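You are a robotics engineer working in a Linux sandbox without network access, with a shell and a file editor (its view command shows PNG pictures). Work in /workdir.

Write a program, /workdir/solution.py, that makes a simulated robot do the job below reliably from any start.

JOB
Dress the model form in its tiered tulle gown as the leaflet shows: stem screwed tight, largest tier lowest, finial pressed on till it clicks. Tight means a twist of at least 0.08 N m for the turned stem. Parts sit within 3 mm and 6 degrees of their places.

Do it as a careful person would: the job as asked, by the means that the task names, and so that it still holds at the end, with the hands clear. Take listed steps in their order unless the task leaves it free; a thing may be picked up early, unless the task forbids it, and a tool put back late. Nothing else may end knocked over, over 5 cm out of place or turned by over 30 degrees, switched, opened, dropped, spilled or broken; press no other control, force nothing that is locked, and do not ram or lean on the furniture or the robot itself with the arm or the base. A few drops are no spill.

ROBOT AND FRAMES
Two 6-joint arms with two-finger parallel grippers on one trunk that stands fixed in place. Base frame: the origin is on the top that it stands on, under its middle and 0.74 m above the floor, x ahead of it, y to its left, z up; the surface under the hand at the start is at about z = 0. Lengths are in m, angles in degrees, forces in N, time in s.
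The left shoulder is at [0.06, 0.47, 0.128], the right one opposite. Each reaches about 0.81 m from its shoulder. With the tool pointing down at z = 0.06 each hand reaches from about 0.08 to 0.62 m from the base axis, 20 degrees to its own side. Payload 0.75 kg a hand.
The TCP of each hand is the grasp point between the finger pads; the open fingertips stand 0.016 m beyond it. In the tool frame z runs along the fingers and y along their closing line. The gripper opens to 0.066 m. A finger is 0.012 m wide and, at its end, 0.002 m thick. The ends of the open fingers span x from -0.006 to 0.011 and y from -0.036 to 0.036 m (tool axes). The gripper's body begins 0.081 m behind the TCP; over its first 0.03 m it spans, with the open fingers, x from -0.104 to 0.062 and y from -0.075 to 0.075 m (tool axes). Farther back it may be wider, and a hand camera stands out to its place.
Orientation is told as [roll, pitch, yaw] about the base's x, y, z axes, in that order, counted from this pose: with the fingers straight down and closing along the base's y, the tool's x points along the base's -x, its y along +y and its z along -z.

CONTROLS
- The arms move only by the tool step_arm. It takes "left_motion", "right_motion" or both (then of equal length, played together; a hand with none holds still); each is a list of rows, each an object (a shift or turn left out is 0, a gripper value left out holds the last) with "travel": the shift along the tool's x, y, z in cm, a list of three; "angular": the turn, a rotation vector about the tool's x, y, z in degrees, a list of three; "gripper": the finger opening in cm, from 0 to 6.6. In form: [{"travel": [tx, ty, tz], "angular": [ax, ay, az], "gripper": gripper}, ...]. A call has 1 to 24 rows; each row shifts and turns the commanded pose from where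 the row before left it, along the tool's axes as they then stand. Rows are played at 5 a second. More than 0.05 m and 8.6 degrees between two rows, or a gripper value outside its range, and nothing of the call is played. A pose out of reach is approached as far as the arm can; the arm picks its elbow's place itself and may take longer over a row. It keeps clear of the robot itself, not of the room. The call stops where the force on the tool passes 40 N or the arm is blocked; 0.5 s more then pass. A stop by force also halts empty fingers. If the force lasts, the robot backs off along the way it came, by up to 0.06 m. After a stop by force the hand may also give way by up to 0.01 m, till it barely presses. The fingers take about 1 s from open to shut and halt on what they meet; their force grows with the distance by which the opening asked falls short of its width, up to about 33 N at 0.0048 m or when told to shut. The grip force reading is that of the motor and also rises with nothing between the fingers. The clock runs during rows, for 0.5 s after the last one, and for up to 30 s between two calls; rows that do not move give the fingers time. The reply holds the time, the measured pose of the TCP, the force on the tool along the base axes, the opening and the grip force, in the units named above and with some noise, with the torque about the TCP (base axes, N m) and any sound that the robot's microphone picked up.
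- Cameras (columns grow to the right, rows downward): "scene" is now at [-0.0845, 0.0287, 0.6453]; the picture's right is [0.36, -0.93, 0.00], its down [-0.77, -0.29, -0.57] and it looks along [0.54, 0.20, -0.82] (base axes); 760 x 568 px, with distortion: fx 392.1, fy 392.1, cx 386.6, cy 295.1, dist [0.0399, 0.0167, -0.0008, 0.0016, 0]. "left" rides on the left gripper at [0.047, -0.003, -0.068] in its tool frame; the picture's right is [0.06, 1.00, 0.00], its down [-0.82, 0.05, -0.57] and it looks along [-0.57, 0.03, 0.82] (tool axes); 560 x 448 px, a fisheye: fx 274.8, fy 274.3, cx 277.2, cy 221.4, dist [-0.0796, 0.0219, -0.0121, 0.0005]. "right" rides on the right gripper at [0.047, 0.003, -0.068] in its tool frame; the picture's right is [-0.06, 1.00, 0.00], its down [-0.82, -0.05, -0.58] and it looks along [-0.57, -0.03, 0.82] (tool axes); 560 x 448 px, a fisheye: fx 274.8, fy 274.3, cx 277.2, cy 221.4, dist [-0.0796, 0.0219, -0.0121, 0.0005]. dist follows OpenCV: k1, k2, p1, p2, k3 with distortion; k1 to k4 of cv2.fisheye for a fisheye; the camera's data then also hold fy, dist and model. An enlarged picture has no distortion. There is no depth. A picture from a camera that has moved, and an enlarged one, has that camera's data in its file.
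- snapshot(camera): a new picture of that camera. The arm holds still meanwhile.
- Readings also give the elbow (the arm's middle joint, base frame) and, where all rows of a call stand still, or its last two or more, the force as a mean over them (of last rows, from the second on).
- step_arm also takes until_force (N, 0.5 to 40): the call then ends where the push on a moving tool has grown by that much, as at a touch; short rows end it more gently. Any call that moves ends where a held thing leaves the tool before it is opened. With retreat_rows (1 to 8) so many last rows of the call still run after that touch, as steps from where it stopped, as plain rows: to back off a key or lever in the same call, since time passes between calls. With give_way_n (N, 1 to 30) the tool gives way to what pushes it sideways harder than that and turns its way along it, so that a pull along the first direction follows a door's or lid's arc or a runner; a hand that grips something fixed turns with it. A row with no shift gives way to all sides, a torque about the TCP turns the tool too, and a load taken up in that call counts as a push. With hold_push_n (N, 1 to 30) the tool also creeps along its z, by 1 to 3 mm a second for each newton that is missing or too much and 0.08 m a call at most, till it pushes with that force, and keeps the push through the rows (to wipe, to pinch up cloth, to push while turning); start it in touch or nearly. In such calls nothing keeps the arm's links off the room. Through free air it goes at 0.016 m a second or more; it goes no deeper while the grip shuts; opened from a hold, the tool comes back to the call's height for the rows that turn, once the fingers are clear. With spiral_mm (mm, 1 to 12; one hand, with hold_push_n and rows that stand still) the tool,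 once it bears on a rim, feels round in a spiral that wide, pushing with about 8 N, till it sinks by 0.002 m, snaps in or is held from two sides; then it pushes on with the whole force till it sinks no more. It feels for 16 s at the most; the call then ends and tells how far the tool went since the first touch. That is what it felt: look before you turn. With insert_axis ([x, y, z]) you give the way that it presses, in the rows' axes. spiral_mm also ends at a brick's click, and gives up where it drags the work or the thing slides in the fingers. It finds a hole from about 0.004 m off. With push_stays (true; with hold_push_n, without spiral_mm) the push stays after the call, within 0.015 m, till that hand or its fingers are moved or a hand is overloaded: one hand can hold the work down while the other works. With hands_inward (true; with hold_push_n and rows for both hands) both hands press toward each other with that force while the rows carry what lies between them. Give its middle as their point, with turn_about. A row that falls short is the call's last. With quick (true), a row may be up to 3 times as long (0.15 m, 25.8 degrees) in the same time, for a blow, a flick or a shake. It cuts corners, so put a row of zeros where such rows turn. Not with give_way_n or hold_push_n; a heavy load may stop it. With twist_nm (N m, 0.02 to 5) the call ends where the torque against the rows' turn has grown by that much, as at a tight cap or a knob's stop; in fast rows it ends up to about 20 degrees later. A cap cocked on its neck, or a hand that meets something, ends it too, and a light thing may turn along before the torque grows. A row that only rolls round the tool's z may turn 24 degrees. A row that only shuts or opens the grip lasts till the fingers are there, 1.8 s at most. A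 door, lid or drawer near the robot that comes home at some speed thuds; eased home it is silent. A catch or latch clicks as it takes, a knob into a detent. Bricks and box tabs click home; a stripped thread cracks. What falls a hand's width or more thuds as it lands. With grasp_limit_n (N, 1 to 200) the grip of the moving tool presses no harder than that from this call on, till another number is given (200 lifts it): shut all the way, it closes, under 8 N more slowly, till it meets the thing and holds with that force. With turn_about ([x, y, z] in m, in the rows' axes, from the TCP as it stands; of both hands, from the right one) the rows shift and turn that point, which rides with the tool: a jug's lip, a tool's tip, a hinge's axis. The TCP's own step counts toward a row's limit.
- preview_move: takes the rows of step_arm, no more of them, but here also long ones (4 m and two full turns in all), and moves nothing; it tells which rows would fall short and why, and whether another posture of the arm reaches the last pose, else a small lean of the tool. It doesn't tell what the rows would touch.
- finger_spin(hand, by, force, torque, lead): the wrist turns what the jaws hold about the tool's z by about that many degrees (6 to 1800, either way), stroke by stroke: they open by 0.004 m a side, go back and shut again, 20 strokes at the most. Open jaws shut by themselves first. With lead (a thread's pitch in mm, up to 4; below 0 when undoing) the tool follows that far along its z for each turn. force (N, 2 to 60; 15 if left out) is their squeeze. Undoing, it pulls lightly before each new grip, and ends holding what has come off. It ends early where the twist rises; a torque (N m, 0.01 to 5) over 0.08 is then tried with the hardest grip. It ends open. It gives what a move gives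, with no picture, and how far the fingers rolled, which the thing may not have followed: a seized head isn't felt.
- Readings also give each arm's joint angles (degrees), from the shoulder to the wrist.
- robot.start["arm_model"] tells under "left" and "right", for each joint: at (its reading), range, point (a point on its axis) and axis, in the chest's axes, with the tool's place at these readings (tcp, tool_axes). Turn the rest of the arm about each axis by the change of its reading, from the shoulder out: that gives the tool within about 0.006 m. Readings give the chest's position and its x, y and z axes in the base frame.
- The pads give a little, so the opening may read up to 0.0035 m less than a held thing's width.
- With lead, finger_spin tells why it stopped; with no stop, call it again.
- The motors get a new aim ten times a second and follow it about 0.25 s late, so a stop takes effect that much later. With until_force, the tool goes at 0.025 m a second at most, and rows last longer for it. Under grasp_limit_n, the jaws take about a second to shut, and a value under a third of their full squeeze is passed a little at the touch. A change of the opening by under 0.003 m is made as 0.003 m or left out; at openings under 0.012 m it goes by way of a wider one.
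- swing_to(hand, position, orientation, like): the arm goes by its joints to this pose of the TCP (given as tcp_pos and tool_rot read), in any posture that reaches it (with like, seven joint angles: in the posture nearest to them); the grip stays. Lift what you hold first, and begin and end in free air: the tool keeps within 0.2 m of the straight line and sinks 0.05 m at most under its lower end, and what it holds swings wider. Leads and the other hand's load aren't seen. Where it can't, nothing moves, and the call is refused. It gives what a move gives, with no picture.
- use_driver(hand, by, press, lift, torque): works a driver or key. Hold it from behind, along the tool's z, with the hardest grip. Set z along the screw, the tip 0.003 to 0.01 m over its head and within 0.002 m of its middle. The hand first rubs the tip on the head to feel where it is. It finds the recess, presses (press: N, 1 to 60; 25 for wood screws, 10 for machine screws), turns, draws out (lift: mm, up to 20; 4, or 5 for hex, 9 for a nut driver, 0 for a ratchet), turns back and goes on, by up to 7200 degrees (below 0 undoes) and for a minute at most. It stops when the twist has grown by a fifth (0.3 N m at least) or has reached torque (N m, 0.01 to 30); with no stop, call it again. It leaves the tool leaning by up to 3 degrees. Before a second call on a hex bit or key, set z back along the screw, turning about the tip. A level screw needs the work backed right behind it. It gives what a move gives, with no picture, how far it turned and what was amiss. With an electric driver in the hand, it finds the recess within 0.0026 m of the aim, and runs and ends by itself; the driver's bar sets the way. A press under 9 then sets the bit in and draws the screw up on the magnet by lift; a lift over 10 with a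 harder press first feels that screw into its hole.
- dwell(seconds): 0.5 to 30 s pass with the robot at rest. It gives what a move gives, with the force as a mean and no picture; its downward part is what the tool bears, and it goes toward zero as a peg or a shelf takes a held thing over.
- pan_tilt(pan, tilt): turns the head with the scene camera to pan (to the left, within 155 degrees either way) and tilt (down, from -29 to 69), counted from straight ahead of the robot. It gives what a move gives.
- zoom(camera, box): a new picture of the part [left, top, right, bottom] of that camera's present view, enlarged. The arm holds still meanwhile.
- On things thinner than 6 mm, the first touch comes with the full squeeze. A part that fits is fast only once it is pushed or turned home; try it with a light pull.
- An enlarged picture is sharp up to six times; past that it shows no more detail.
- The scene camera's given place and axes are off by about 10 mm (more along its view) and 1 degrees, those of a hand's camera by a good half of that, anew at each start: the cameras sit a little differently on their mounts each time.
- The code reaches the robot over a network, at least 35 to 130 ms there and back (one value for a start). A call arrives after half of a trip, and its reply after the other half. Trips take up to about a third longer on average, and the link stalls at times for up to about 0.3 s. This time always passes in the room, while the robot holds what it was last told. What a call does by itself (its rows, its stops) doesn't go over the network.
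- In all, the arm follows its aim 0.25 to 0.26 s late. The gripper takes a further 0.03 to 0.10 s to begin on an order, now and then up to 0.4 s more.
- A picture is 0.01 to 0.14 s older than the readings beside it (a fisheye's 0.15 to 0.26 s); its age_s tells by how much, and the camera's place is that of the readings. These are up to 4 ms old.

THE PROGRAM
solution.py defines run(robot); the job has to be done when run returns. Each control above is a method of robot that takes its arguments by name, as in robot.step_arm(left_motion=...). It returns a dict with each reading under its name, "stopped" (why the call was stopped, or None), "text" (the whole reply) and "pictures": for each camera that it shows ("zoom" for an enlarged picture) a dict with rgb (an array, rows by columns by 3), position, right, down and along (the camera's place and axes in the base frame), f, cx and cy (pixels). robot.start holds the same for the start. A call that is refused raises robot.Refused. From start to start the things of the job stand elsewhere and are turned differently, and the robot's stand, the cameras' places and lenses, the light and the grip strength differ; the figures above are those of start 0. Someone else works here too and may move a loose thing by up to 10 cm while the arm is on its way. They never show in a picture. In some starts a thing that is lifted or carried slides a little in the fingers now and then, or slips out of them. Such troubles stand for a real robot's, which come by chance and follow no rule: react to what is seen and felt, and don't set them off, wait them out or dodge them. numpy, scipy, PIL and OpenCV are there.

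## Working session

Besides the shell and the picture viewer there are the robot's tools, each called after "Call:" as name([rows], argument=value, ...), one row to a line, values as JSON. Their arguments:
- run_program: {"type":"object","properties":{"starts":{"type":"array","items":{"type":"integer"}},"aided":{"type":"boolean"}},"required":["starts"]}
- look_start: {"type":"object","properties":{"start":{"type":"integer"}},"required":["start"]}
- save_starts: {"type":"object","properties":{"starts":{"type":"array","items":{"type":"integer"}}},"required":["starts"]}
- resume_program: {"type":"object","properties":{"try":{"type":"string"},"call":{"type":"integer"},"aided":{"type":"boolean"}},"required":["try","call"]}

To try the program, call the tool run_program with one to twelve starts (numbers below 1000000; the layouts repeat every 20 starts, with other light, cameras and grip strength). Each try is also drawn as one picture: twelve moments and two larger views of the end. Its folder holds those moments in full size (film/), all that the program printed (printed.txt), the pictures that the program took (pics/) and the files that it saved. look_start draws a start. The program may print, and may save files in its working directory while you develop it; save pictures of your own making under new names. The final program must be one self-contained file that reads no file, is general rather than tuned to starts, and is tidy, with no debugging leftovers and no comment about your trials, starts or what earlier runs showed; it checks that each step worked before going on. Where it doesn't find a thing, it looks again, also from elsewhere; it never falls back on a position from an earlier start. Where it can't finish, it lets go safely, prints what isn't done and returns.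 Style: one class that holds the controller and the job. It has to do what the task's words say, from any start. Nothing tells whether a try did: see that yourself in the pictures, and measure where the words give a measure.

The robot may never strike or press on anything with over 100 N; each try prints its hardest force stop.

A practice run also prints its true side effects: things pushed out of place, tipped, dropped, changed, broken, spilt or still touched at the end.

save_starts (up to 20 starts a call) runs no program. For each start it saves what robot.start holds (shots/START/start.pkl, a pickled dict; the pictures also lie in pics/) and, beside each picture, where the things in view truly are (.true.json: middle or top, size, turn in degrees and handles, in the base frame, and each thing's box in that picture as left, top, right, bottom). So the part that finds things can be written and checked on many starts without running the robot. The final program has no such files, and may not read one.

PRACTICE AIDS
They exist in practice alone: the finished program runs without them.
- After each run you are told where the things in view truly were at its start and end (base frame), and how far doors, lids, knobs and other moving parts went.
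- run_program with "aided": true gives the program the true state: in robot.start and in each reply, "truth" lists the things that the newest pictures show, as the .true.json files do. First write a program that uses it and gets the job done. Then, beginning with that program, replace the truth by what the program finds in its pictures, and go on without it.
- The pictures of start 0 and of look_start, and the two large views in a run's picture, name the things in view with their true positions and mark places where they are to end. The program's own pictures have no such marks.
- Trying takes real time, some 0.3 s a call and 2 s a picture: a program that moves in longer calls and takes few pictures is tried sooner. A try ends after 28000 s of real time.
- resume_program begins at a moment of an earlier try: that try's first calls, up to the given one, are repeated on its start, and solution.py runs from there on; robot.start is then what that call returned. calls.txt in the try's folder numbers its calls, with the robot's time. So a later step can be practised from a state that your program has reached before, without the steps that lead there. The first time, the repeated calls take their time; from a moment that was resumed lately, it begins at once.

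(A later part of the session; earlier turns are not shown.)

```bash
cd /workdir/dev; cat src/e_ctrl.py src/f_find.py
```

```text
class Dresser:
    """The controller of both arms and the job that it does."""

    def __init__(self, robot):
        self.robot = robot
        self.arms = {side: Record(side=side, sag=np.zeros(6), load=None, calibrated=False,
                                  adrift=False, snags=[]) for side in SHOULDER}
        self.clicked = False
        self.read(robot.start)
        self.lenses = dict(robot.start['pictures'])
        for side, arm in self.arms.items():
            arm.aim = arm.joints
            tcp, axes, _, _ = arm_chain(arm.joints)
            arm.camera_place = undo(axes, self.lenses[side]['position'] - SHOULDER[side] - tcp)
            arm.camera_axes = axes.T @ camera_axes(self.lenses[side])
        self.errors = {camera: np.zeros(18) for camera in DOUBT}
        self.sightings, self.marks, self.tower = [], [], []
        self.ground = self.area = None  # what the parts covered at first, and along with now
        self.parts = {name: Record(name=name, shape=shape, pivot=TABLE_MIDDLE, axis=UP, lost=True,
                                   mark=None, fit=None, refuted=[])
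                      for name, shape in SHAPES.items()}

    # ------------------------------------------------------------------------------ readings
    def read(self, reply):
        for side, arm in self.arms.items():
            axes = euler('xyz', *np.radians(reply[side + '_tool_rot'])) @ TOOL_DOWN
            arm.joints = arm_joints(reply[side + '_tcp_pos'] - SHOULDER[side], axes)
            arm.angles, arm.width = reply[side + '_joint angles'], reply[side + '_grip_width']
        sounds = reply.get('text', '').partition('heard:')[2]
        self.clicked |= 'snap' in sounds or 'click' in sounds
        return reply

    def tool_pose(self, side, joints=None, errors=None):
        """Where a tool truly is at these readings, or now."""
        joints = self.arms[side].joints if joints is None else joints
        errors = self.errors[side] if errors is None else errors
        tcp, axes, _, _ = arm_chain(joints + errors[:6])
        tilt = spin(errors[9:12])
        return SHOULDER[side] + errors[6:9] + apply(tilt, tcp), tilt @ axes

    def joints_for(self, side, tcp, axes):
        """The readings at which a tool truly has this pose."""
        errors = self.errors[side]
        tilt = spin(errors[9:12])
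        from_shoulder = undo(tilt, tcp - SHOULDER[side] - errors[6:9])
        return arm_joints(from_shoulder, tilt.T @ axes) - errors[:6]

    def camera_reading(self, camera, picture):
        """Six numbers that tell where the robot takes a camera to be."""
        place, axes = np.array(picture['position']), camera_axes(picture)
        if camera == 'scene':
            return np.r_[place, Rotation.from_matrix(axes).as_rotvec()]
        arm = self.arms[camera]
        tool = axes @ arm.camera_axes.T
        return arm_joints(place - tool @ arm.camera_place - SHOULDER[camera], tool)

    def camera_pose(self, camera, reading=None, errors=None):
        """Where a camera truly is at a reading, or now."""
        errors = self.errors[camera] if errors is None else errors
        if camera == 'scene':
            if reading is None:
                reading = self.camera_reading(camera, self.lenses[camera])
            place, axes = reading[..., :3], spin(reading[..., 3:])
        else:
            arm = self.arms[camera]
            tcp, tool = self.tool_pose(camera, reading, errors)
            place, axes = tcp + tool @ arm.camera_place, tool @ arm.camera_axes
        return place + axes @ errors[12:15], axes @ spin(errors[15:])

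    # ------------------------------------------------------------------------------ calibration
    def misfit(self, camera, seen, errors, marks):
        """By how many standard deviations a camera's sightings miss their upright landmarks."""
        place, axes = self.camera_pose(camera, seen.reading, errors)
        miss = undo(axes, marks - place) - seen.pivot
        tilt = undo(seen.across, np.cross(seen.axis, axes[:, 2]))
        return apply(seen.weights, np.c_[miss, tilt])

    def calibrate(self):
        """Finds the robot's errors and the landmarks' places that best explain all sightings."""
        first_mark = 18 * len(DOUBT)
        doubt = np.concatenate([DOUBT[camera] * DOUBT_UNITS + 1e-7 for camera in DOUBT]
                               + [[1, 1, mark.doubt] for mark in self.marks])
        state = np.concatenate(list(self.errors.values()) + [mark.place for mark in self.marks])
        expected = np.r_[np.zeros(first_mark), state[first_mark:]]
        expected[first_mark + 2::3] = [mark.height for mark in self.marks]
        groups = []
        for index, camera in enumerate(DOUBT):
            fits = [vars(fit) for fit in self.sightings if fit.camera == camera]
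            if fits:
                keys = ('reading', 'pivot', 'axis', 'across', 'weights', 'mark')
                seen = Record(**{key: np.array([fit[key] for fit in fits]) for key in keys})
                own = np.tile(18 * index + np.arange(18), (len(fits), 1))
                columns = np.c_[own, first_mark + 3 * seen.mark[:, None] + [0, 1, 2]]
                groups.append((camera, seen, columns))
        for tolerance in (1e5, 1e3, 100, 15, 15):
            normal, pull = np.diag(doubt ** -2.0), (expected - state) / doubt ** 2
            for camera, seen, columns in groups:
                nudged = state[columns] + np.vstack([np.zeros(21), 1e-6 * np.eye(21)])[:, None]
                misses = np.array([self.misfit(camera, seen, x[0, :18], x[:, 18:]) for x in nudged])
                slopes = np.moveaxis(misses[1:] - misses[0], 0, 1) / 1e-6
                trust = 1 / (1 + np.sum(misses[0] ** 2, 1) / tolerance)
                for at, slope, miss, weight in zip(columns, slopes, misses[0], trust):
                    normal[np.ix_(at, at)] += weight * slope @ slope.T
                    pull[at] -= weight * slope @ miss
            state = state + np.linalg.solve(normal, pull)
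        self.errors = dict(zip(DOUBT, state[:first_mark].reshape(-1, 18)))
        for mark, place in zip(self.marks, state[first_mark:].reshape(-1, 3)):
            mark.place = place
        for part in self.parts.values():
            if part.mark is not None:
                part.pivot, part.axis = self.marks[part.mark].place, UP
            elif part.fit is not None:
                part.pivot, part.axis = self.resting_pose(part, part.fit)

    def seen_pose(self, fit):
        """The pivot and axis of a fitted outline in the base frame."""
        place, axes = self.camera_pose(fit.camera, fit.reading)
        return place + axes @ fit.pivot, axes @ fit.axis

    def level(self, part, axis):
        """The height that a part's pivot has on the form or, if it isn't there, on the table."""
        return self.home(part)[2] if part in self.tower else resting_height(part.shape, axis)

    def resting_pose(self, part, fit):
        """The same as seen_pose, but the head camera takes the distance from the part's level."""
        pivot, axis = self.seen_pose(fit)
        if fit.camera != 'scene':
            return pivot, axis
        axis = UP if axis[2] > np.cos(15 * DEG) else axis
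        eye, _ = self.camera_pose(fit.camera, fit.reading)
        return eye + (pivot - eye) * (eye[2] - self.level(part, axis)) / (eye[2] - pivot[2]), axis

    def note(self, part, fit):
        """Takes over where a part was seen. One that stands upright also serves as a landmark."""
        pivot, axis = self.resting_pose(part, fit)
        height = self.level(part, UP)
        standing = axis[2] > np.cos(15 * DEG)
        if all(arm.calibrated for arm in self.arms.values()):
            standing &= abs(pivot[2] - height) < 0.005
            if length(pivot - part.pivot) > 0.004:
                part.mark = None
        if part.lost or not standing:
            part.mark = None
        part.fit, part.lost = fit, False
        if standing:
            if part.mark is None:
                part.mark = len(self.marks)
                doubt = 0.0005 if part in self.tower[1:] else 0.0002
                self.marks.append(Record(place=pivot, height=height, doubt=doubt))
            fit.mark = part.mark
            fit.across, fit.weights = fit_weights(fit)
            self.sightings.append(fit)
        self.calibrate()

    # ------------------------------------------------------------------------------ looking
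    def view(self, camera, point, radius):
        """An enlarged picture of a ball, or None if that camera doesn't see it."""
        place, axes = self.camera_pose(camera)
        lens, local = self.lenses[camera], undo(axes, point - place)
        size = np.array(lens['rgb'].shape[1::-1])
        middle = lens_pixel(lens, local)
        if local[2] < 0.03 or (middle < 15).any() or (middle > size - 15).any():
            return None
        across = align(UP, unit(local))[:, :2].T * radius
        half = np.max([abs(lens_pixel(lens, local + way) - middle) for way in across], 0)
        half = size * np.clip((half / size).max(), 1 / 12, 0.49)
        middle = np.clip(middle, half, size - half)
        box = np.r_[middle - half, middle + half].astype(int).tolist()
        picture = self.robot.zoom(camera=camera, box=box)['pictures']['zoom']
        rgb, reading = picture['rgb'], self.camera_reading(camera, picture)
        place, axes = self.camera_pose(camera, reading)
        return Record(camera=camera, reading=reading, place=place, axes=axes, f=picture['f'],
                      centre=np.array([picture['cx'], picture['cy']]), rgb=rgb, blurred={},
                      fields={}, size=np.array(rgb.shape[1::-1]), tone=np.log(rgb + np.float32(25)))

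    def fit_in(self, view, shape, pivot, axes, reach, tilt_doubt):
        """Seeks a part in a view, within reach of a place and with its axis near one of axes."""
        fit = best_fit(view, shape, (pivot - view.place) @ view.axes,
                       np.atleast_2d(axes) @ view.axes, reach, tilt_doubt)
        if fit:
            fit.camera, fit.reading = view.camera, view.reading
        return fit

    def sight(self, camera, shape, pivot, axis, reach=0.008, tilt_doubt=0.05):
        """Measures a part that should be near a pose. None if it isn't there."""
        for search in [reach] + [0.005] * (reach > 0.025):
            view = self.view(camera, pivot, shape.ball / 1000 + search)
            fit = view and self.fit_in(view, shape, pivot, axis, search, tilt_doubt)
            if not fit or fit.power < 0.27:
                return None
            pivot, axis = self.seen_pose(fit)
        return fit if fit.power > 0.33 and lightness_agrees(view, shape, fit) else None

    # ------------------------------------------------------------------------------ room
    def obstacles(self, but=()):
        """Cylinders around the robot's body and the parts that stand about."""
        held = [arm.load.part for arm in self.arms.values() if arm.load]
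        cylinders = list(BODY)
        for part in self.parts.values():
            if not part.lost and part not in [*held, *but]:
                cylinders += hull_cylinders(part.shape, part.pivot, part.axis)
        return cylinders

    def outside(self, points):
        """How far points lie outside the area of the parts."""
        sides = self.area.equations
        return (points[..., :2] @ sides[:, :2].T + sides[:, 2]).max(-1)

    def clearance(self, side, joints, points, cylinders):
        """For each posture, how near the arm and these points (tool axes) come to anything.
        Outside the parts' area low things may stand, and behind it tall ones."""
        tcp, axes = self.tool_pose(side, joints)
        _, _, wrist, elbow = arm_chain(joints)
        hand = tcp[:, None] + np.einsum('nij,pj->npi', axes, points)
        links = [elbow * share for share in (0.5, 0.75)]
        links += [elbow + (wrist - elbow) * share for share in np.linspace(0, 1, 7)]
        links = SHOULDER[side] + np.stack(links, 1)
        x, z = hand[..., 0], hand[..., 2]
        room = [gap(hand, cylinders), np.where(points[:, 2] < -0.02, z, z + 0.02)]
        if self.area:
            room += [np.maximum(0.04 - self.outside(hand), z - 0.055),
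                     np.maximum(self.area.max_bound[0] + 0.025 + 0.2 * z - x, z - 0.3)]
        return np.minimum(np.min(room, (0, 2)), gap(links, cylinders).min(1) - 0.04)

    def permitted(self, arm, tcp, axes):
        """Whether the robot lets a hand come down to a pose, and a little nearer to its base."""
        tcp = tcp + 0.004 * unit((SHOULDER[arm.side] - tcp) * [1, 1, 0])
        way = self.joints_for(arm.side, tcp + np.linspace(0.06, -0.002, 4)[:, None] * UP, axes)
        if base_distance(way).min() > BASE_ZONE:
            return True
        rows = motion_rows(np.vstack([np.linspace(arm.aim, way[0], 4), way[1:]]))
        return 'body' not in self.robot.preview_move(**{arm.side + '_motion': rows})['text']

    # ------------------------------------------------------------------------------ moving
    def send(self, arm, rows, **options):
        """Has an arm play rows. Gives the reply; a stop raises a Setback."""
        reply = self.read(self.robot.step_arm(**{arm.side + '_motion': rows}, **options))
        if reply['stopped'] or 'out of reach' in reply['text']:
            arm.aim, arm.adrift = arm.joints, True
            raise Setback(f"the {arm.side} arm stopped: {reply['stopped'] or 'out of reach'}")
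        return reply

    def play(self, arm, path, grip=None, rest=0):
        """Commands a path of joint angles. Gives the last reply."""
        knots = np.array([arm.aim, *path])
        fine = np.vstack([np.linspace(a, b, 8, endpoint=False) for a, b in zip(knots, knots[1:])]
                         + [knots[-1:]])
        shifts, turns = pose_steps(fine)
        effort = np.r_[0, np.cumsum(np.maximum(length(shifts) / 0.035, length(turns) / 7.5))]
        stops = np.linspace(0, effort[-1], int(effort[-1]) + 2)
        aims = np.stack([np.interp(stops, effort, joint) for joint in fine.T], 1)
        rows = motion_rows(aims) + [{'travel': [0, 0, 0]}] * rest
        if grip is not None:
            rows[0]['gripper'] = 100 * grip
        for first in range(0, len(rows), 24):
            reply = self.send(arm, rows[first:first + 24])
        arm.aim = aims[-1]
        return reply

    @staticmethod
    def friction(joints):
        """By how much each joint trails its command when it moves back and when it moves on."""
        tcp, _, wrist, elbow = arm_chain(joints)
        outward = np.array([np.cos(joints[0]), np.sin(joints[0]), 0])
        load = (0.68 * elbow + 0.65 * wrist + 0.32 * tcp) @ outward
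        return (np.array([-0.18, -0.1 - 3.2 * load, -0.35, -0.15, -0.22, -0.18]) * DEG,
                np.array([0.18, 0.45, 0.35, 0.15, 0.22, 0.18]) * DEG)

    def follow(self, arm, path, **options):
        """Moves along a path of joint angles, commanding as far ahead as friction asks for."""
        lag, before, aims = arm.aim - arm.joints - arm.sag, arm.joints, []
< truncated lines 272-289 >
....joints_for(arm.side, start + share * (tcp - start), turns @ start_axes)
        if joint_room(path).min() < -4 * DEG:
            raise Setback(f'the {arm.side} arm does not reach')
        return path

    def settle(self, arm, tcp, axes, within):
        """Brings the fingertips that near to a pose, or to rest over what they meet before."""
        for attempt in range(12):
            now, now_axes = self.tool_pose(arm.side)
            miss = now - tcp + PINCH * (now_axes - axes)[:, 2]
            if length(miss * [1, 1, 0.7]) < within * max(1, attempt / 4):
                return
            sag, reply = arm.sag, self.follow(arm, self.line(arm, tcp, axes), rest=2)
            over = self.tool_pose(arm.side)[0][2] - tcp[2]
            if reply[arm.side + '_mean force'][2] > TOUCH and over > 0.0005:
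                arm.sag, tcp = sag, tcp + (over + 0.0007) * UP
                self.follow(arm, self.line(arm, tcp, axes), rest=2)

    def shift(self, arm, way, **options):
        tcp, axes = self.tool_pose(arm.side)
        return self.follow(arm, self.line(arm, tcp + way, axes), **options)

    def rise(self, side, joints, level):
        """Joint angles straight up to a level; where the arm runs out, up from the shoulder."""
        tcp, axes = self.tool_pose(side, joints)
        path, straight = [joints], True
        for height in np.arange(0.02, level - tcp[2] + 0.015, 0.02):
            goal = self.joints_for(side, tcp + height * UP, axes)
            straight = straight and joint_room(goal) > -2 * DEG
            fold = np.clip(JOINT_LOW[2] - path[-1][2], 0, 0.2) * np.array([0, -0.5, 1, 0, -0.5, 0])
            path.append(goal if straight else path[-1] + fold - [0, 0.045, 0, 0, 0, 0])

    def travel(self, arm, goal, **options):
        """Goes to a posture: up as far as needed, across, and down."""
        points = hand_points(max(arm.width, options.get('grip', 0)))
        if arm.load:
            load = arm.load
            points = np.vstack([points, hull_points(load.part.shape, load.pivot, load.axis)])
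        cylinders, best = self.obstacles(), None
        wanted = 0.03 if arm.calibrated else 0.06
        for level in np.arange(0.04, 0.47, 0.03):
            up, down = self.rise(arm.side, arm.joints, level), self.rise(arm.side, goal, level)
            count = int(abs(down[-1] - up[-1]).max() / (5 * DEG)) + 8
            across = np.linspace(up[-1], down[-1], count)
            gaps = [self.clearance(arm.side, leg, points, cylinders) for leg in (up, across, down)]
            score = min(gaps[1].min(), *(leg.min() + max(wanted - leg[0], 0) for leg in gaps[::2]))
            if best is None or score > best[0] + 0.002:
                best = score, [*up[1:], *down[::-1]]
            if score > wanted - 0.003:
                break
        if best[0] < 0.005:
            raise Setback(f'the {arm.side} arm finds no free way')
        self.follow(arm, best[1], rest=2, **options)

    def realign(self, arm):
        """Commands the pose that an arm has, so that its command is known again."""
        tcp, axes, _, _ = arm_chain(arm.joints + arm.sag)
        turn = Rotation.from_matrix(axes @ TOOL_DOWN).as_euler('xyz', degrees=True)
        arm.aim = arm.joints + arm.sag
        self.read(self.robot.swing_to(hand=arm.side, position=(SHOULDER[arm.side] + tcp).tolist(),
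                                      orientation=turn.tolist(), like=list(arm.angles)))
        arm.adrift = False

    @staticmethod
    def from_parked(arm):
        return abs(arm.joints - PARKED[arm.side]).max()

    def park(self, arm):
        if self.from_parked(arm) > 4 * DEG:
            self.travel(arm, PARKED[arm.side])

    def park_both(self):
        for arm in sorted(self.arms.values(), key=self.from_parked, reverse=True):
            self.park(arm)

    def use(self, side):
        """Clears the way for one arm."""
        self.park(self.arms['right' if side == 'left' else 'left'])
        return self.arms[side]

    def viewpoints(self, arm, point, distance):
        """Postures with room to spare from which a hand's camera looks at a point."""
        heading, lean = np.meshgrid(np.arange(24) * 15 * DEG, np.array([-15, 0, 15, 30]) * DEG)
        axes = tool_axes(heading.ravel(), lean.ravel())
        tcp = point - distance * unit(axes[..., 2] - 0.2 * axes[..., 0])
        joints = self.joints_for(arm.side, tcp, axes)
        joints = joints[(joint_room(joints) > 8 * DEG) & (base_distance(joints) > BASE_ZONE)]
        if len(joints) == 0:
            return joints
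        room = self.clearance(arm.side, joints, hand_points(WIDE_OPEN), self.obstacles())
        return joints[room > (0.025 if arm.calibrated else 0.05)]

    def in_open_view(self, side, point):
        """Whether a point lies in the half of a hand's picture that the fingers leave free."""
        place, axes = self.camera_pose(side)
        local = undo(axes, point - place)
        return local[1] < -0.05 * local[2] and abs(local[0]) < local[2] < 0.35

    def calibrate_arm(self, arm):
        """Looks at the big parts from postures as different as can be."""
        marks = [part for part in self.parts.values()
                 if part.shape.hull[0][0] > 50 and part.mark is not None and not part.lost]
        options = [(part, joints) for part in marks if part.name != 'foot'
                   for joints in self.viewpoints(arm, part.pivot, 0.1)
                   if abs(joints[5]) < 110 * DEG and abs(joints[3]) < 60 * DEG]
        postures, seen, weights = [], {}, np.array([1.5, 1, 1, 1, 1.5, 0.5])
        for _ in range(10):
            if not options or len(postures) == 6:
                break
            choices = np.array([joints for _, joints in options])
            merit = -posture_cost(choices)
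            if postures:
                merit = length((choices[:, None] - postures) * weights).min(1)
            part, joints = options[merit.argmax()]
            self.travel(arm, joints, grip=WIDE_OPEN)
            near = [other for other in marks if other is part
                    or self.in_open_view(arm.side, other.pivot)]
            for other in sorted(near, key=lambda other: length(other.pivot - part.pivot))[:3]:
                reach = (0.06, 0.045, 0.03, 0.02)[min(len(postures), 3)]
                fit = self.sight(arm.side, other.shape, other.pivot, UP, reach, 0.1)
                if fit:
                    self.note(other, fit)
                    seen[other.name] = other
                if other is part and fit:
                    postures.append(joints)
                elif other is part:
                    options = [option for option in options if option[0] is not part]
        self.park(arm)
        for part in seen.values():
            if not self.sight('scene', part.shape, part.pivot, UP, 0.004):
                self.sightings = [fit for fit in self.sightings
                                  if fit.camera != arm.side or fit.mark != part.mark]
        self.calibrate()
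        arm.calibrated = True


    # ------------------------------------------------------------------------------ finding
    def survey(self, camera, points, radius):
        """Wide views round these points, with their colours told apart."""
        views = list(filter(None, (self.view(camera, point, radius) for point in points)))
        for view in views:
            view.colours = colour_shares(view)
        return views

    def hidden(self, eye, point, but=()):
        """Whether a point lies in or, seen from the eye, behind a part or an arm's base."""
        ray = point + np.linspace(0, 0.6, 40)[:, None] * (eye - point)
        return gap(ray, self.obstacles(but)[1:]).min() < -0.003

    def guesses(self, views, part, tilt):
        """Places at which both the colours and the outline of a part show in the views."""
        shape, guesses = part.shape, []
        fan = spin(np.arange(-21, 22, 7)[:, None] * DEG * UP) if tilt else np.eye(3)
        reach = 0.022 if part.name == 'bodice' else 0.005 + shape.hull[0][0] / 5000
        rows = np.vstack([likely_places(view, shape, tilt) for view in views])
        for _ in range(20 if tilt else 8):
            if len(rows) == 0:
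                break
            pivot, axis = rows[rows[:, 0].argmax(), 1:].reshape(2, 3)
            alike = length(rows[:, 1:4] - pivot) < 0.008 + shape.hull[0][0] / 1200
            rows = rows[~alike | (rows[:, 4:] @ axis < 0.85)]
            middle = middle_of(shape, pivot, axis)
            view = min(views, key=lambda view: abs(
                pixels(view, (middle - view.place) @ view.axes) / view.size - 0.5).max())
            fit = (not self.hidden(view.place, middle)
                   and self.fit_in(view, shape, pivot, fan @ axis, reach, 0.2 if tilt else 0.03))
            if not fit or fit.power < 0.36:
                continue
            pivot, axis = self.resting_pose(part, fit)
            like = likeness(view, shape, pivot, axis)[0]
            refuted = any(length(pivot - place) < 0.02 for place in part.refuted)
            if like > 0.22 and not (refuted and view.camera == 'scene'):
                merit = like ** 2 * fit.power ** 3 * (1 if tilt == shape.tilts[0] else 0.6)
                guesses.append(Record(part=part, fit=fit, merit=merit,
                                      offset=middle_of(shape, pivot, axis) - view.place))
        return guesses

    def identify(self, views, parts):
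        """Shares out the things in the views among these parts, and looks at each closely."""
        for view in views:
            view.place, view.axes = self.camera_pose(view.camera, view.reading)
        guesses = [guess for part in parts for tilt in part.shape.tilts if views
                   for guess in self.guesses(views, part, tilt)]
        things, scores, chosen = [], np.zeros((len(parts), len(guesses))), {}
        for guess in sorted(guesses, key=lambda guess: -guess.merit):
            near = [k for k, ray in enumerate(things) if length(np.cross(ray, guess.offset)) < 0.03]
            if not near:
                things.append(unit(guess.offset))
            cell = parts.index(guess.part), near[0] if near else len(things) - 1
            if cell not in chosen:
                scores[cell], chosen[cell] = guess.merit, guess
        for cell in zip(*linear_sum_assignment(scores, maximize=True)):
            if cell in chosen:
                part, fit = chosen[cell].part, chosen[cell].fit
                fit = self.sight(fit.camera, part.shape, *self.resting_pose(part, fit), 0.004)
                if fit:
                    self.note(part, fit)

    def lost_parts(self):
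        return [part for part in self.parts.values() if part.lost]

    def search_by_head(self):
        if self.lost_parts():
            self.park_both()
            tiles = [np.array([x, y, 0.03]) for x in (0.15, 0.4) for y in (-0.1, 0.18, 0.46)]
            views = self.survey('scene', tiles, 0.2)
            if not self.sightings:  # the foot's size tells how far the table is
                self.identify(views, [self.parts['foot']])
            self.identify(views, self.lost_parts())

    def look_from(self, point, distance, variant=0):
        """Takes a hand's camera to an easy viewpoint of a point. Gives its arm, or None."""
        options = []
        for arm in self.arms.values():
            joints = self.viewpoints(arm, point, distance)
            if len(joints):
                costs = posture_cost(joints) + 0.1 * length(joints - arm.joints)
                eyes, _ = self.camera_pose(arm.side, joints)
                options += [(cost, arm.side, posture) for cost, posture, eye
                            in zip(costs, joints, eyes) if not self.hidden(eye, point + 0.02 * UP)]
        if not options:
            return None
        options.sort(key=lambda option: option[0])
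        _, side, posture = options[7 * variant % len(options)]
        self.travel(self.use(side), posture, grip=WIDE_OPEN)
        return self.arms[side]

    def search_by_hand(self, part):
        """Looks for a part where it was, then where the head can't see, then all over."""
        eye, _ = self.camera_pose('scene')
        grid = np.mgrid[0.08:0.53:0.04, -0.24:0.63:0.04, 0.02:1].reshape(3, -1).T
        grid = grid[gap(grid, self.obstacles()) > 0.015]
        urgency = np.array([self.hidden(eye, spot) for spot in grid]) - length(grid - part.pivot)
        spot = part.pivot * [1, 1, 0] + 0.02 * UP
        while part.lost and len(grid):
            arm = self.look_from(spot, 0.16)
            if arm:
                self.identify(self.survey(arm.side, [spot], 0.14), self.lost_parts())
            unseen = length(grid - spot) > (0.085 if arm else 0.01)
            grid, urgency = grid[unseen], urgency[unseen]
            spot = grid[urgency.argmax()] if len(grid) else None
        if part.lost:
            raise Setback(f'the {part.shape.label} is nowhere to be seen')

    def check_table(self):
        """Looks whether the loose parts are where they were, and seeks those that aren't."""
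        self.park_both()
        view, = self.survey('scene', [TABLE_MIDDLE], 0.42)
        for part in self.parts.values():
            shape, pivot, axis = part.shape, part.pivot, part.axis
            if (not part.lost and part not in self.tower
                    and not self.hidden(view.place, middle_of(shape, pivot, axis), [part])
                    and likeness(view, shape, pivot, axis)[0] < 0.45):
                part.lost = not self.sight('scene', shape, pivot, axis, 0.004)
        self.search_by_head()

    def look_on_form(self, part):
        """Seeks a part at its place on the form with a hand's camera."""
        for variant in range(2):
            arm = self.look_from(self.home(part) + 0.01 * UP, 0.07, variant)
            fit = arm and self.sight(arm.side, WORN[part.name], self.home(part), UP, 0.02, 0.2)
            if fit and fit.power > 0.36 and self.seen_pose(fit)[0][2] > self.home(part)[2] - 0.004:
                return fit
        return None

    def over_form(self, part):
        return bool(self.tower) and length((part.pivot - self.home(part))[:2]) < 0.03

    def check_form(self):
        """Measures the top of the form afresh. A part that is gone from there counts as lost."""
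        part = self.next_part()
        if self.tower and (part.lost or self.over_form(part)):
            fit = self.look_on_form(part)
            part.lost = not fit
            if fit:
                self.note(part, fit)
                if part.name != 'stem':  # any other part hides the one under it
                    return
        while self.tower:
            top = self.tower[-1]
            fit = (self.sight('scene', WORN[top.name], top.pivot, UP, 0.008)
                   or self.look_on_form(top))
            if fit:
                self.note(top, fit)
                return
            self.tower.pop().lost = True
```

```bash
cd /workdir/dev; cat src/g_job.py src/z_run.py
```

```text
    # ------------------------------------------------------------------------------ planning
    def holds(self, part, pivot, axis, cylinders, headroom=0.05):
        """For each arm and slant, the best way to hold a part at a pose, and what it costs."""
        shape, axes = part.shape, approaches(part.shape, axis)
        tcp = np.array([grasp_point(shape, pivot, axis, grasp(shape, slant), ways)
                        for slant, ways in enumerate(axes)])
        lean = np.arctan2(-axes[..., 2, 0], -axes[..., 2, 2])
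        opening = opening_for(shape.width / 1000)
        usual, steepest = (0, 11 * DEG) if part.name in FLAT else (10 * DEG, 53 * DEG)
        fits = (lean > -39 * DEG) & (lean < steepest) & (lowest_point(tcp, axes, opening) > -0.0005)
        unusual = (lean - usual) ** 2 + 4 * abs(axes[..., 2, 1])
        unusual[ENDWISE:] += 2
        best = Record(pivot=pivot, axis=axis, cost=np.full((2, ENDWISE + 1), np.inf),
                      axes=np.zeros((2, ENDWISE + 1, 3, 3)))
        for hand, (side, arm) in enumerate(self.arms.items()):
            low = self.joints_for(side, tcp, axes)
            high = self.joints_for(side, tcp + headroom * UP, axes)
            able = (fits & (joint_room(low) > 2 * DEG) & (joint_room(high) > 0)
                    & (base_distance(low) > 0.7 * BASE_ZONE))
            if not able.any():
                continue
            room = np.zeros(lean.shape)
            room[able] = self.clearance(side, low[able], hand_points(opening), cylinders)
            costs = (unusual + 3 * np.maximum(1 - room / 0.03, 0) ** 2
                     + posture_cost(low) + 0.3 * posture_cost(high)
                     + sum(np.exp(-4 * length(low - snag) ** 2) for snag in arm.snags))
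            for slant, cost in enumerate(costs):
                for k in cost.argsort():
                    way = slant, k
                    if room[way] > 0.005 and self.permitted(arm, tcp[way], axes[way]):
                        best.cost[hand, slant], best.axes[hand, slant] = cost[k], axes[way]
                        break
        return best

    def home(self, part):
        """Where a part's pivot belongs on the form."""
        top = self.tower[-1] if self.tower else self.parts['foot']
        return np.r_[top.pivot[:2], (part.shape.base + part.shape.pivot) / 1000]

    def earlier(self, part):
        parts = list(self.parts.values())
        return parts[:parts.index(part)]

    def gown(self, part):
        """Cylinders around the form as it will be when a part's turn comes."""
        return [cylinder for other in self.earlier(part)
                for cylinder in hull_cylinders(other.shape, self.home(other), UP)]

    def form_holds(self, part):
        headroom = (part.shape.mouth + part.shape.slide) / 1000 + 0.025
        others = self.obstacles([part, *self.earlier(part)])
        goal = self.holds(part, self.home(part), UP, others, headroom)
        if part.name == 'stem':
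            goal.cost[:, np.flatnonzero(SLANTS)] = np.inf
        elif part.name != 'finial':  # held aslant, a part hides the peg from the camera
            goal.cost[:, np.flatnonzero(SLANTS > 35 * DEG)] += 2
        return goal

    def free_spots(self, part, count=10):
        """Roomy places on the table, clear of where the gown will hang."""
        radius = max(part.shape.hull[0][0], part.shape.hull[-1][1] / 2) / 1000
        grid = np.mgrid[0.05:0.6:0.015, -0.3:0.7:0.015, 0:1].reshape(3, -1).T
        gown = (*self.home(part)[:2], HEM + 0.02, 1)
        bases = [(x, y, 0.16, 1) for x, y, _ in SHOULDER.values()]
        room = gap(grid, [*self.obstacles([part]), gown, *bases])
        room = np.minimum(room, 0.02 - self.outside(grid))
        merit = np.minimum(room - radius, 0.06) - 0.02 * length(grid - part.pivot)
        merit[room - radius < 0.012] = -np.inf
        spots = []
        while len(spots) < count and merit.max() > -np.inf:
            spots.append(grid[merit.argmax()])
            merit[length(grid - spots[-1]) < 0.06] = -np.inf
        return spots

    def plan(self, part, to_form=True):
        """The next move of a part: which hand takes it how, and how it puts it where. It goes by
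        way of the table where it has to be turned or handed on."""
        def link(a, b):
            return (a.cost + b.cost).min() + 1.5

        shape, goal = part.shape, self.form_holds(part)
        around = self.obstacles([part, *(self.tower if self.over_form(part) else [])])
        for skew in SKEWS:
            here = self.holds(part, part.pivot, spin(skew * UP) @ part.axis, around)
            for arm, costs in zip(self.arms.values(), here.cost):
                if arm.load:
                    here.cost[:] = np.inf
                    costs[arm.load.slant] = 0
            if here.cost.min() < np.inf:
                break
        routes = [(link(here, goal) if to_form else np.inf, goal)]
        if routes[0][0] > 3.5:
            spots, cylinders = self.free_spots(part), self.obstacles([part]) + self.gown(part)
            standing = [self.holds(part, spot + UP * shape.pivot / 1000, UP, cylinders)
                        for spot in spots]
            onward = [min([link(a, goal)] + [link(a, b) + link(b, goal) for b in standing])
                      for a in standing]
            routes += [(link(here, a) + rest, a) for a, rest in zip(standing, onward)]
            if abs(part.axis[2]) < 0.95 and min(cost for cost, _ in routes) > 8:
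                tilt = max([tilt for tilt in shape.tilts if 0 < tilt <= 90], default=90)
                ways = euler('ZY', np.arange(8) * 45 * DEG, tilt * DEG)[..., 2]
                lying = [self.holds(part, spot + UP * resting_height(shape, way), way, cylinders)
                         for spot in spots for way in ways]
                routes += [(link(here, a) + min([link(a, goal)] + [
                    link(a, b) + rest for b, rest in zip(standing, onward)]), a) for a in lying]
        cost, there = min(routes, key=lambda route: route[0])
        if cost == np.inf:
            raise Setback(f'no hand can get at the {shape.label}')
        hand, slant = np.unravel_index((here.cost + there.cost).argmin(), here.cost.shape)
        return Record(side=list(self.arms)[hand], slant=slant, take=here.axes[hand, slant],
                      put=there.axes[hand, slant], pivot=there.pivot, axis=there.axis,
                      skew=spin(skew * UP), final=there is goal)

    def in_the_way(self, part):
        """Whether the gown would come down on a loose part, or keep the hands from it."""
        beside = length((hull_points(part.shape, part.pivot, part.axis) - self.home(part))[:, :2])
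        if beside.min() < HEM + 0.008:
            return part.name not in ('stem', 'cage', 'largest') and len(self.tower) < 4
        if beside.min() > 0.2:
            return False
        others = self.obstacles([part, *self.earlier(part)])
        now, later = (self.holds(part, part.pivot, part.axis, cylinders).cost.min()
                      for cylinders in (self.obstacles([part]), others + self.gown(part)))
        return later > max(3, now + 2)

    # ------------------------------------------------------------------------------ handling
    def squeeze(self, arm, opening, force=200):
        self.send(arm, [{'gripper': 100 * opening}, {'travel': [0, 0, 0]}], grasp_limit_n=force)

    def reach_for(self, arm, part, axes, grip):
        """Looks at a part from just above, and brings the open fingers round it."""
        shape, planned_axis, opening = part.shape, part.axis, opening_for(grip.width)
        tcp = grasp_point(shape, part.pivot, part.axis, grip, axes)
        self.travel(arm, self.joints_for(arm.side, tcp + 0.05 * UP, axes), grip=opening)
        fit = self.sight(arm.side, shape, part.pivot, part.axis, 0.015, 0.1)
        if not fit:
            part.lost, part.refuted = True, part.refuted[-2:] + [part.pivot]
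            raise Setback(f'the {shape.label} is not where it was')
        self.note(part, fit)
        axes = align(planned_axis, part.axis) @ axes
        tcp = grasp_point(shape, part.pivot, part.axis, grip, axes)
        tcp[2] += max(0.001 - lowest_point(tcp, axes, opening), 0)
        self.settle(arm, tcp + 0.025 * UP, axes, 0.003)
        self.settle(arm, tcp, axes, 0.0008)

    def pick(self, part, move):
        """Takes a part and lifts it. Gives the arm that holds it."""
        arm, grip = self.use(move.side), grasp(part.shape, move.slant)
        self.reach_for(arm, part, move.take, grip)
        self.squeeze(arm, 0, GRIP_FORCE)
        tcp, axes = self.tool_pose(arm.side)
        arm.load = Record(part=part, slant=move.slant, width=grip.width,
                          pivot=undo(axes, part.pivot - tcp),
                          axis=undo(axes, move.skew @ part.axis))
        part.mark = part.fit = None
        if self.shift(arm, 0.025 * UP, rest=2)[arm.side + '_mean force'][2] < -TOUCH:
            self.settle(arm, tcp, axes, 0.001)
            self.let_go(arm)
            raise Setback(f'the {part.shape.label} does not come free')
        self.check_load(arm)
        return arm

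    @staticmethod
    def holding(arm):
        return abs(arm.width - arm.load.width) < 0.006

    def check_load(self, arm):
        """Measures how a part lies in the fingers; it may have slid or swung in them."""
        load, shape = arm.load, arm.load.part.shape
        tcp, axes = self.tool_pose(arm.side)
        pivot, axis = tcp + axes @ load.pivot, axes @ load.axis
        swung = spin(np.arange(-60, 61, 12)[:, None] * DEG * axes[:, 1]) @ axis
        fit = self.holding(arm) and (self.sight(arm.side, shape, pivot, axis, 0.008, 0.15)
                                     or self.sight(arm.side, shape, pivot, swung, 0.02, 0.15))
        if not fit:
            raise Setback(f'the {shape.label} is not in the fingers')
        pivot, seen_axis = self.seen_pose(fit)
        load.pivot = undo(axes, pivot - tcp)
        if load.part.name not in FLAT or angle_between(axis, seen_axis) > 6 * DEG:
            load.axis = undo(axes, seen_axis)

    @staticmethod
    def carrying(load, pivot, axis, axes):
        """The tool's pose, with axes near these, that gives its load a pose."""
        axes = align(axes @ load.axis, axis) @ axes
        return pivot - axes @ load.pivot, axes

    def let_go(self, arm):
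        """Opens the fingers and draws them up."""
        tcp, axes = self.tool_pose(arm.side)
        load, arm.load = arm.load, None
        if load:
            load.part.pivot, load.part.axis = tcp + axes @ load.pivot, axes @ load.axis
        self.squeeze(arm, opening_for(max(arm.width, 0.02)))
        self.follow(arm, self.rise(arm.side, arm.joints, tcp[2] + 0.04)[1:], rest=2)

    def set_down(self, arm, move):
        """Puts the load on the table; as it hangs, if it has swung far in the fingers."""
        part, hanging = arm.load.part, move.put @ arm.load.axis
        if angle_between(hanging, move.axis) > 25 * DEG:
            move.axis, move.pivot[2] = hanging, resting_height(part.shape, hanging)
        tcp, axes = self.carrying(arm.load, move.pivot, move.axis, move.put)
        self.travel(arm, self.joints_for(arm.side, tcp + 0.03 * UP, axes))
        self.check_load(arm)
        tcp, axes = self.carrying(arm.load, move.pivot, move.axis, move.put)
        self.settle(arm, tcp + 0.004 * UP, axes, 0.002)
        self.shift(arm, (tcp[2] - 0.0015 - self.tool_pose(arm.side)[0][2]) * UP, rest=1)
        self.let_go(arm)
        fit = self.sight(arm.side, part.shape, part.pivot, move.axis, 0.015, 0.1)
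        if not fit:
            part.lost = True
            raise Setback(f'the {part.shape.label} did not stay where it was put')
        self.note(part, fit)

    def centring(self, part):
        """To which side a part should use its play, so that the form rises straight."""
        if part.name in UNFASTENED:
            return np.zeros(3)
        way = 1.5 * (self.parts['stem'].pivot - self.home(part)) * [1, 1, 0]
        return unit(way) * min(length(way), 0.0015)

    def lower(self, arm, tcp, axes, depth, play):
        """Lowers the load toward a pose, over a peg that begins depth higher and takes an offset
        of play, till it bears. Gives the height that is then left, or None if nothing bears it."""
        load = arm.load
        mouth = on_axis(load.part.shape, load.pivot, load.axis, load.part.shape.mouth)
        home, free, bearing, corrections = tcp + axes @ mouth, 1.0, 0, 4
        for _ in range(30):
            now, now_axes = self.tool_pose(arm.side)
            miss = now + now_axes @ mouth - home
            over = miss[2] - depth
            if bearing > (0 if miss[2] < 0.002 or over > -0.001 else 1):
                return miss[2]
            if miss[2] < -0.005:
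                return None
            step, aside = np.clip(0.5 * over, 0.0025, 0.03), 0
            if 0.001 < over < 0.005 and length(miss[:2]) > play and corrections:
                step, corrections = 0.0003, corrections - 1
            elif over < -0.004:
                step, aside = np.clip(miss[2] + 0.001, 0.002, 0.006), self.centring(load.part)
            path = self.line(arm, tcp + aside + (miss[2] - step) * UP, axes)
            push = self.follow(arm, path, rest=2)[arm.side + '_mean force'][2]
            if over - step > 0.004:
                free = np.clip(push, free, 4)
            bearing = bearing + 1 if push > free + 4.5 else 0
        raise Setback(f'the {load.part.shape.label} does not go down')

    def measure_peg(self, part, move):
        """Has the hand that is to fetch a part look at the peg first, as the part will hide it."""
        arm, below = self.use(move.side), self.tower[-1]
        tcp = grasp_point(part.shape, move.pivot, UP, grasp(part.shape), move.put)
        self.travel(arm, self.joints_for(arm.side, tcp + 0.04 * UP, move.put), grip=WIDE_OPEN)
        fit = self.sight(arm.side, below.shape, below.pivot, UP, 0.012)
        if fit:
            below.mark = None
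            self.note(below, fit)

    def slide_on(self, arm, move):
        """Slides the load over the peg on top of the form."""
        part, below = arm.load.part, self.tower[-1]
        depth, play = part.shape.slide / 1000, 0.0008 if part.name in UNFASTENED else 0.0012
        tcp, axes = self.carrying(arm.load, self.home(part), UP, move.put)
        hover = (depth + part.shape.mouth / 1000 + 0.03) * UP
        self.travel(arm, self.joints_for(arm.side, tcp + hover, axes))
        for attempt in range(10):
            self.check_load(arm)
            if part.shape.mouth == 0:
                fit = self.sight(arm.side, WORN[below.name], below.pivot, UP, 0.006)
                if fit and fit.power > (0.36 if below.name in FLAT else 0.45):
                    below.mark = None if attempt else below.mark
                    self.note(below, fit)
                elif below.name == 'foot' and not fit:
                    break
            spiral = 0.7 * play * attempt ** 0.5 if attempt > 2 else 0
            aside = spiral * euler('ZY', 2.4 * attempt, 0)[:, 0]
            tcp, axes = self.carrying(arm.load, self.home(part) + aside, UP, move.put)
            left = self.lower(arm, tcp, axes, depth, play)
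            if left is not None and left < UNFASTENED.get(part.name, 0) + 0.003:
                return
            self.follow(arm, self.line(arm, tcp + (depth + 0.03) * UP, axes), rest=2)
            if left is None:
                break
        raise Setback(f'the {part.shape.label} does not go onto the {below.shape.label}')

    # ------------------------------------------------------------------------------ fastening
    def take_on_form(self, part, grip):
        """Brings the handiest open fingers round a part that is on the form. Gives their arm."""
        holds = self.form_holds(part)
        hand, slant = np.unravel_index(holds.cost.argmin(), holds.cost.shape)
        arm = self.use(list(self.arms)[hand])
        self.reach_for(arm, part, align(UP, part.axis) @ holds.axes[hand, slant], grip)
        return arm

    def roll(self, arm, angle, lead=0):
        """Turns the wrist to an angle, along a thread. Gives the twist that it then feels."""
        turn = angle - arm.aim[5]
        sink, count = lead * turn / (2 * np.pi), int(abs(turn) / (23.5 * DEG)) + 1
        reply = self.send(arm, [{'travel': [0, 0, 100 * sink]},
                                *[{'angular': [0, 0, turn / DEG / count]}] * count])
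        tcp, axes, _, _ = arm_chain(np.r_[arm.aim[:5], angle])
        arm.aim = arm_joints(tcp + sink * axes[:, 2], axes)
        return reply[arm.side + '_ft_torque'][2]

    def roll_range(self, arm):
        """Between which angles a wrist can turn freely where it is."""
        angles = np.arange(-140, 141, 10) * DEG
        postures = np.c_[np.tile(arm.joints[:5], (len(angles), 1)), angles]
        room = self.clearance(arm.side, postures, hand_points(0.045), self.obstacles(
            [self.parts['foot'], self.parts['stem']]))
        tight = angles[(room < 0.008) | (joint_room(postures) < -2 * DEG)]
        return (tight[tight < arm.joints[5]].max(initial=-150 * DEG) + 10 * DEG,
                tight[tight > arm.joints[5]].min(initial=150 * DEG) - 10 * DEG)

    def stroke(self, arm, end):
        """Turns the gripped stem on, bearing on it lightly. Gives whether it has got tight."""
        sag, strains = arm.sag, []
        self.shift(arm, -0.003 * UP)
        # Strained any more often, the stem would roll out of fingers that slip.
        while arm.aim[5] < end - 4 * DEG and len(strains) < 3 and max(strains, default=0) < FIRM:
            angle = min(arm.aim[5] + (8 if strains else 18) * DEG, end)
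            twists = [self.roll(arm, angle, THREAD_LEAD)]
            while len(twists) < 5 and np.mean(twists) > 0.7 * TIGHT:
                twists.append(self.robot.dwell(seconds=0.5)[arm.side + '_ft_torque'][2])
            if len(twists) == 5:
                strains.append(np.mean(twists))
        arm.sag = sag
        self.shift(arm, 0.0003 * UP)
        return max(strains, default=0) > TIGHT

    def screw(self, part):
        """Turns the stem down, stroke by stroke, till it is tight."""
        arm = self.take_on_form(part, grasp(part.shape))
        first, last = self.roll_range(arm)
        for _ in range(int(2000 * DEG / max(last - first, 60 * DEG))):
            self.roll(arm, first)
            fit = self.sight(arm.side, part.shape, part.pivot, UP, 0.006)
            centre = self.seen_pose(fit)[0] if fit else part.pivot
            _, axes = self.tool_pose(arm.side)
            self.settle(arm, np.r_[centre[:2], self.home(part)[2] + 0.002 + PINCH],
                        align(axes[:, 2], -UP) @ axes, 0.0008)
            self.squeeze(arm, 0)
            if abs(arm.width - part.shape.width / 1000) > 0.005:
                raise Setback('the stem is not in the fingers')
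            if self.stroke(arm, last):
                self.let_go(arm)
                return arm
            self.squeeze(arm, opening_for(arm.width))
        raise Setback('the stem does not get tight')

    def press(self, part):
        """Takes the finial by its knob, over its shoulder, and pushes till it clicks."""
        arm = self.take_on_form(part, FINIAL_KNOB)
        self.squeeze(arm, 0)
        if arm.width < 0.007:
            raise Setback('the finial is not in the fingers')
        tcp, axes = self.tool_pose(arm.side)
        for _ in range(40):
            sunk = tcp[2] - self.tool_pose(arm.side)[0][2]
            reply = self.follow(arm, self.line(arm, tcp - (sunk + 0.002) * UP, axes), rest=2)
            if self.clicked or sunk > 0.01 or reply[arm.side + '_mean force'][2] > 36:
                break
        for _ in range(8):
            reply = self.follow(arm, self.line(arm, tcp + 0.001 * UP, axes), rest=2)
            if reply[arm.side + '_mean force'][2] < 8:
                break
        self.let_go(arm)
        if not self.clicked:
            raise Setback('the finial does not click')
        return arm

    # ------------------------------------------------------------------------------ the job
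    def sits(self, part, fit, rise=0):
        """Whether a sighting shows a part on its peg and no more than rise over its place."""
        pivot, axis = self.seen_pose(fit)
        eye, _ = self.camera_pose(fit.camera, fit.reading)
        ray, miss = unit(pivot - eye), pivot - self.home(part)
        miss = miss - ray * np.clip((miss - rise * UP) @ ray, -0.0015, 0.0015)
        return (length(miss[:2]) < 0.005 and -0.003 < miss[2] < rise + 0.002
                and angle_between(axis, UP) < (8 if part.name in FLAT else 5) * DEG)

    def look_after(self, arm, part):
        """Measures a part that a hand has just left on the form."""
        fit = self.sight(arm.side, WORN[part.name], self.home(part), UP, 0.01)
        if not fit or not self.sits(part, fit, UNFASTENED.get(part.name, 0)):
            fit = self.look_on_form(part)
        if not fit:
            part.lost = True
            raise Setback(f'the {part.shape.label} did not stay on the form')
        self.note(part, fit)

    def put_on(self, part):
        """Brings a part onto the form, unless it is there already, and fastens it."""
        rise = UNFASTENED.get(part.name, 0)
        if not (part.fit and self.sits(part, part.fit, rise)):
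            for _ in range(5):
                move = self.plan(part)
                if move.final and part.shape.mouth and not self.over_form(part):
                    self.measure_peg(part, move)
                arm = self.pick(part, move)
                if move.final:
                    break
                self.set_down(arm, move)
            else:
                raise Setback(f'the {part.shape.label} does not get to the form')
            self.clicked = False
            self.slide_on(arm, move)
            self.let_go(arm)
            self.look_after(arm, part)
        if rise and self.sits(part, part.fit, rise):
            self.look_after(self.screw(part) if part.name == 'stem' else self.press(part), part)
        if not self.sits(part, part.fit):
            raise Setback(f'the {part.shape.label} does not sit in its place')
        self.tower.append(part)
        self.note(part, part.fit)

    def prepare(self):
        """Finds the parts and calibrates the arms on them."""
        self.park_both()
        if self.area is None:
            self.read(self.robot.pan_tilt(pan=20, tilt=57))
            self.lenses['scene'] = self.robot.snapshot(camera='scene')['pictures']['scene']
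            self.search_by_head()
            if len(self.lost_parts()) > 4:
                raise Setback('too few of the parts are in sight')
            self.ground = self.covered()
            self.area = ConvexHull(self.ground)
        for side in ('right', 'left'):
            if not self.arms[side].calibrated:
                self.calibrate_arm(self.use(side))
                self.check_table()

    def covered(self):
        """Points of the table that outline the parts."""
        return np.vstack([hull_points(part.shape, part.pivot, part.axis)[:, :2]
                          for part in self.parts.values() if not part.lost])

    def next_part(self):
        return list(self.parts.values())[len(self.tower)]

    def step(self):
        """Makes sure of where everything is, and does the leaflet's next step."""
        if not all(arm.calibrated for arm in self.arms.values()):
            self.prepare()
        self.park_both()
        self.check_form()
        self.check_table()
        part = self.next_part()
        if part.name == 'foot':
            self.search_by_hand(part)
            self.tower.append(part)
            return
        for other in self.lost_parts():
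            self.search_by_hand(other)
        self.area = ConvexHull(np.vstack([self.ground, self.covered()]))
        for other in list(self.parts.values())[len(self.tower) + 1:]:
            if len(self.tower) > 1 and self.in_the_way(other):
                move = self.plan(other, to_form=False)
                self.set_down(self.pick(other, move), move)
        self.put_on(part)

    def free_hands(self):
        """Sets down what the hands still hold, opens them and takes them out of the way."""
        self.read(self.robot.dwell(seconds=0.5))
        for arm in self.arms.values():
            if self.from_parked(arm) > 4 * DEG:
                arm.snags.append(arm.joints)
            if arm.adrift:
                self.realign(arm)
            if arm.load and self.holding(arm):
                self.set_down(arm, self.plan(arm.load.part, to_form=False))
            elif arm.load:
                part, arm.load = arm.load.part, None
                part.lost, part.pivot = True, self.tool_pose(arm.side)[0]
            if arm.width < 0.04:
                self.squeeze(arm, 0.045)
        self.park_both()

    def attempt(self, action):
        """Whether an action goes through without a setback."""
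        try:
            action()
        except (Setback, self.robot.Refused) as trouble:
            print(f'Setback: {trouble}')
            return False
        return True

    def dress(self):
        """Does the job. After a setback it frees its hands, looks round and tries again."""
        setbacks, free = 0, True
        while len(self.tower) < len(self.parts) and setbacks < 20:
            free = self.attempt(self.step if free else self.free_hands)
            setbacks += not free
        for _ in range(4):
            if self.attempt(self.free_hands):
                break
        missing = [part.shape.label for part in self.parts.values() if part not in self.tower]
        print('Not done: ' + ', '.join(missing) if missing else 'The form is dressed.')


def run(robot):
    Dresser(robot).dress()
```

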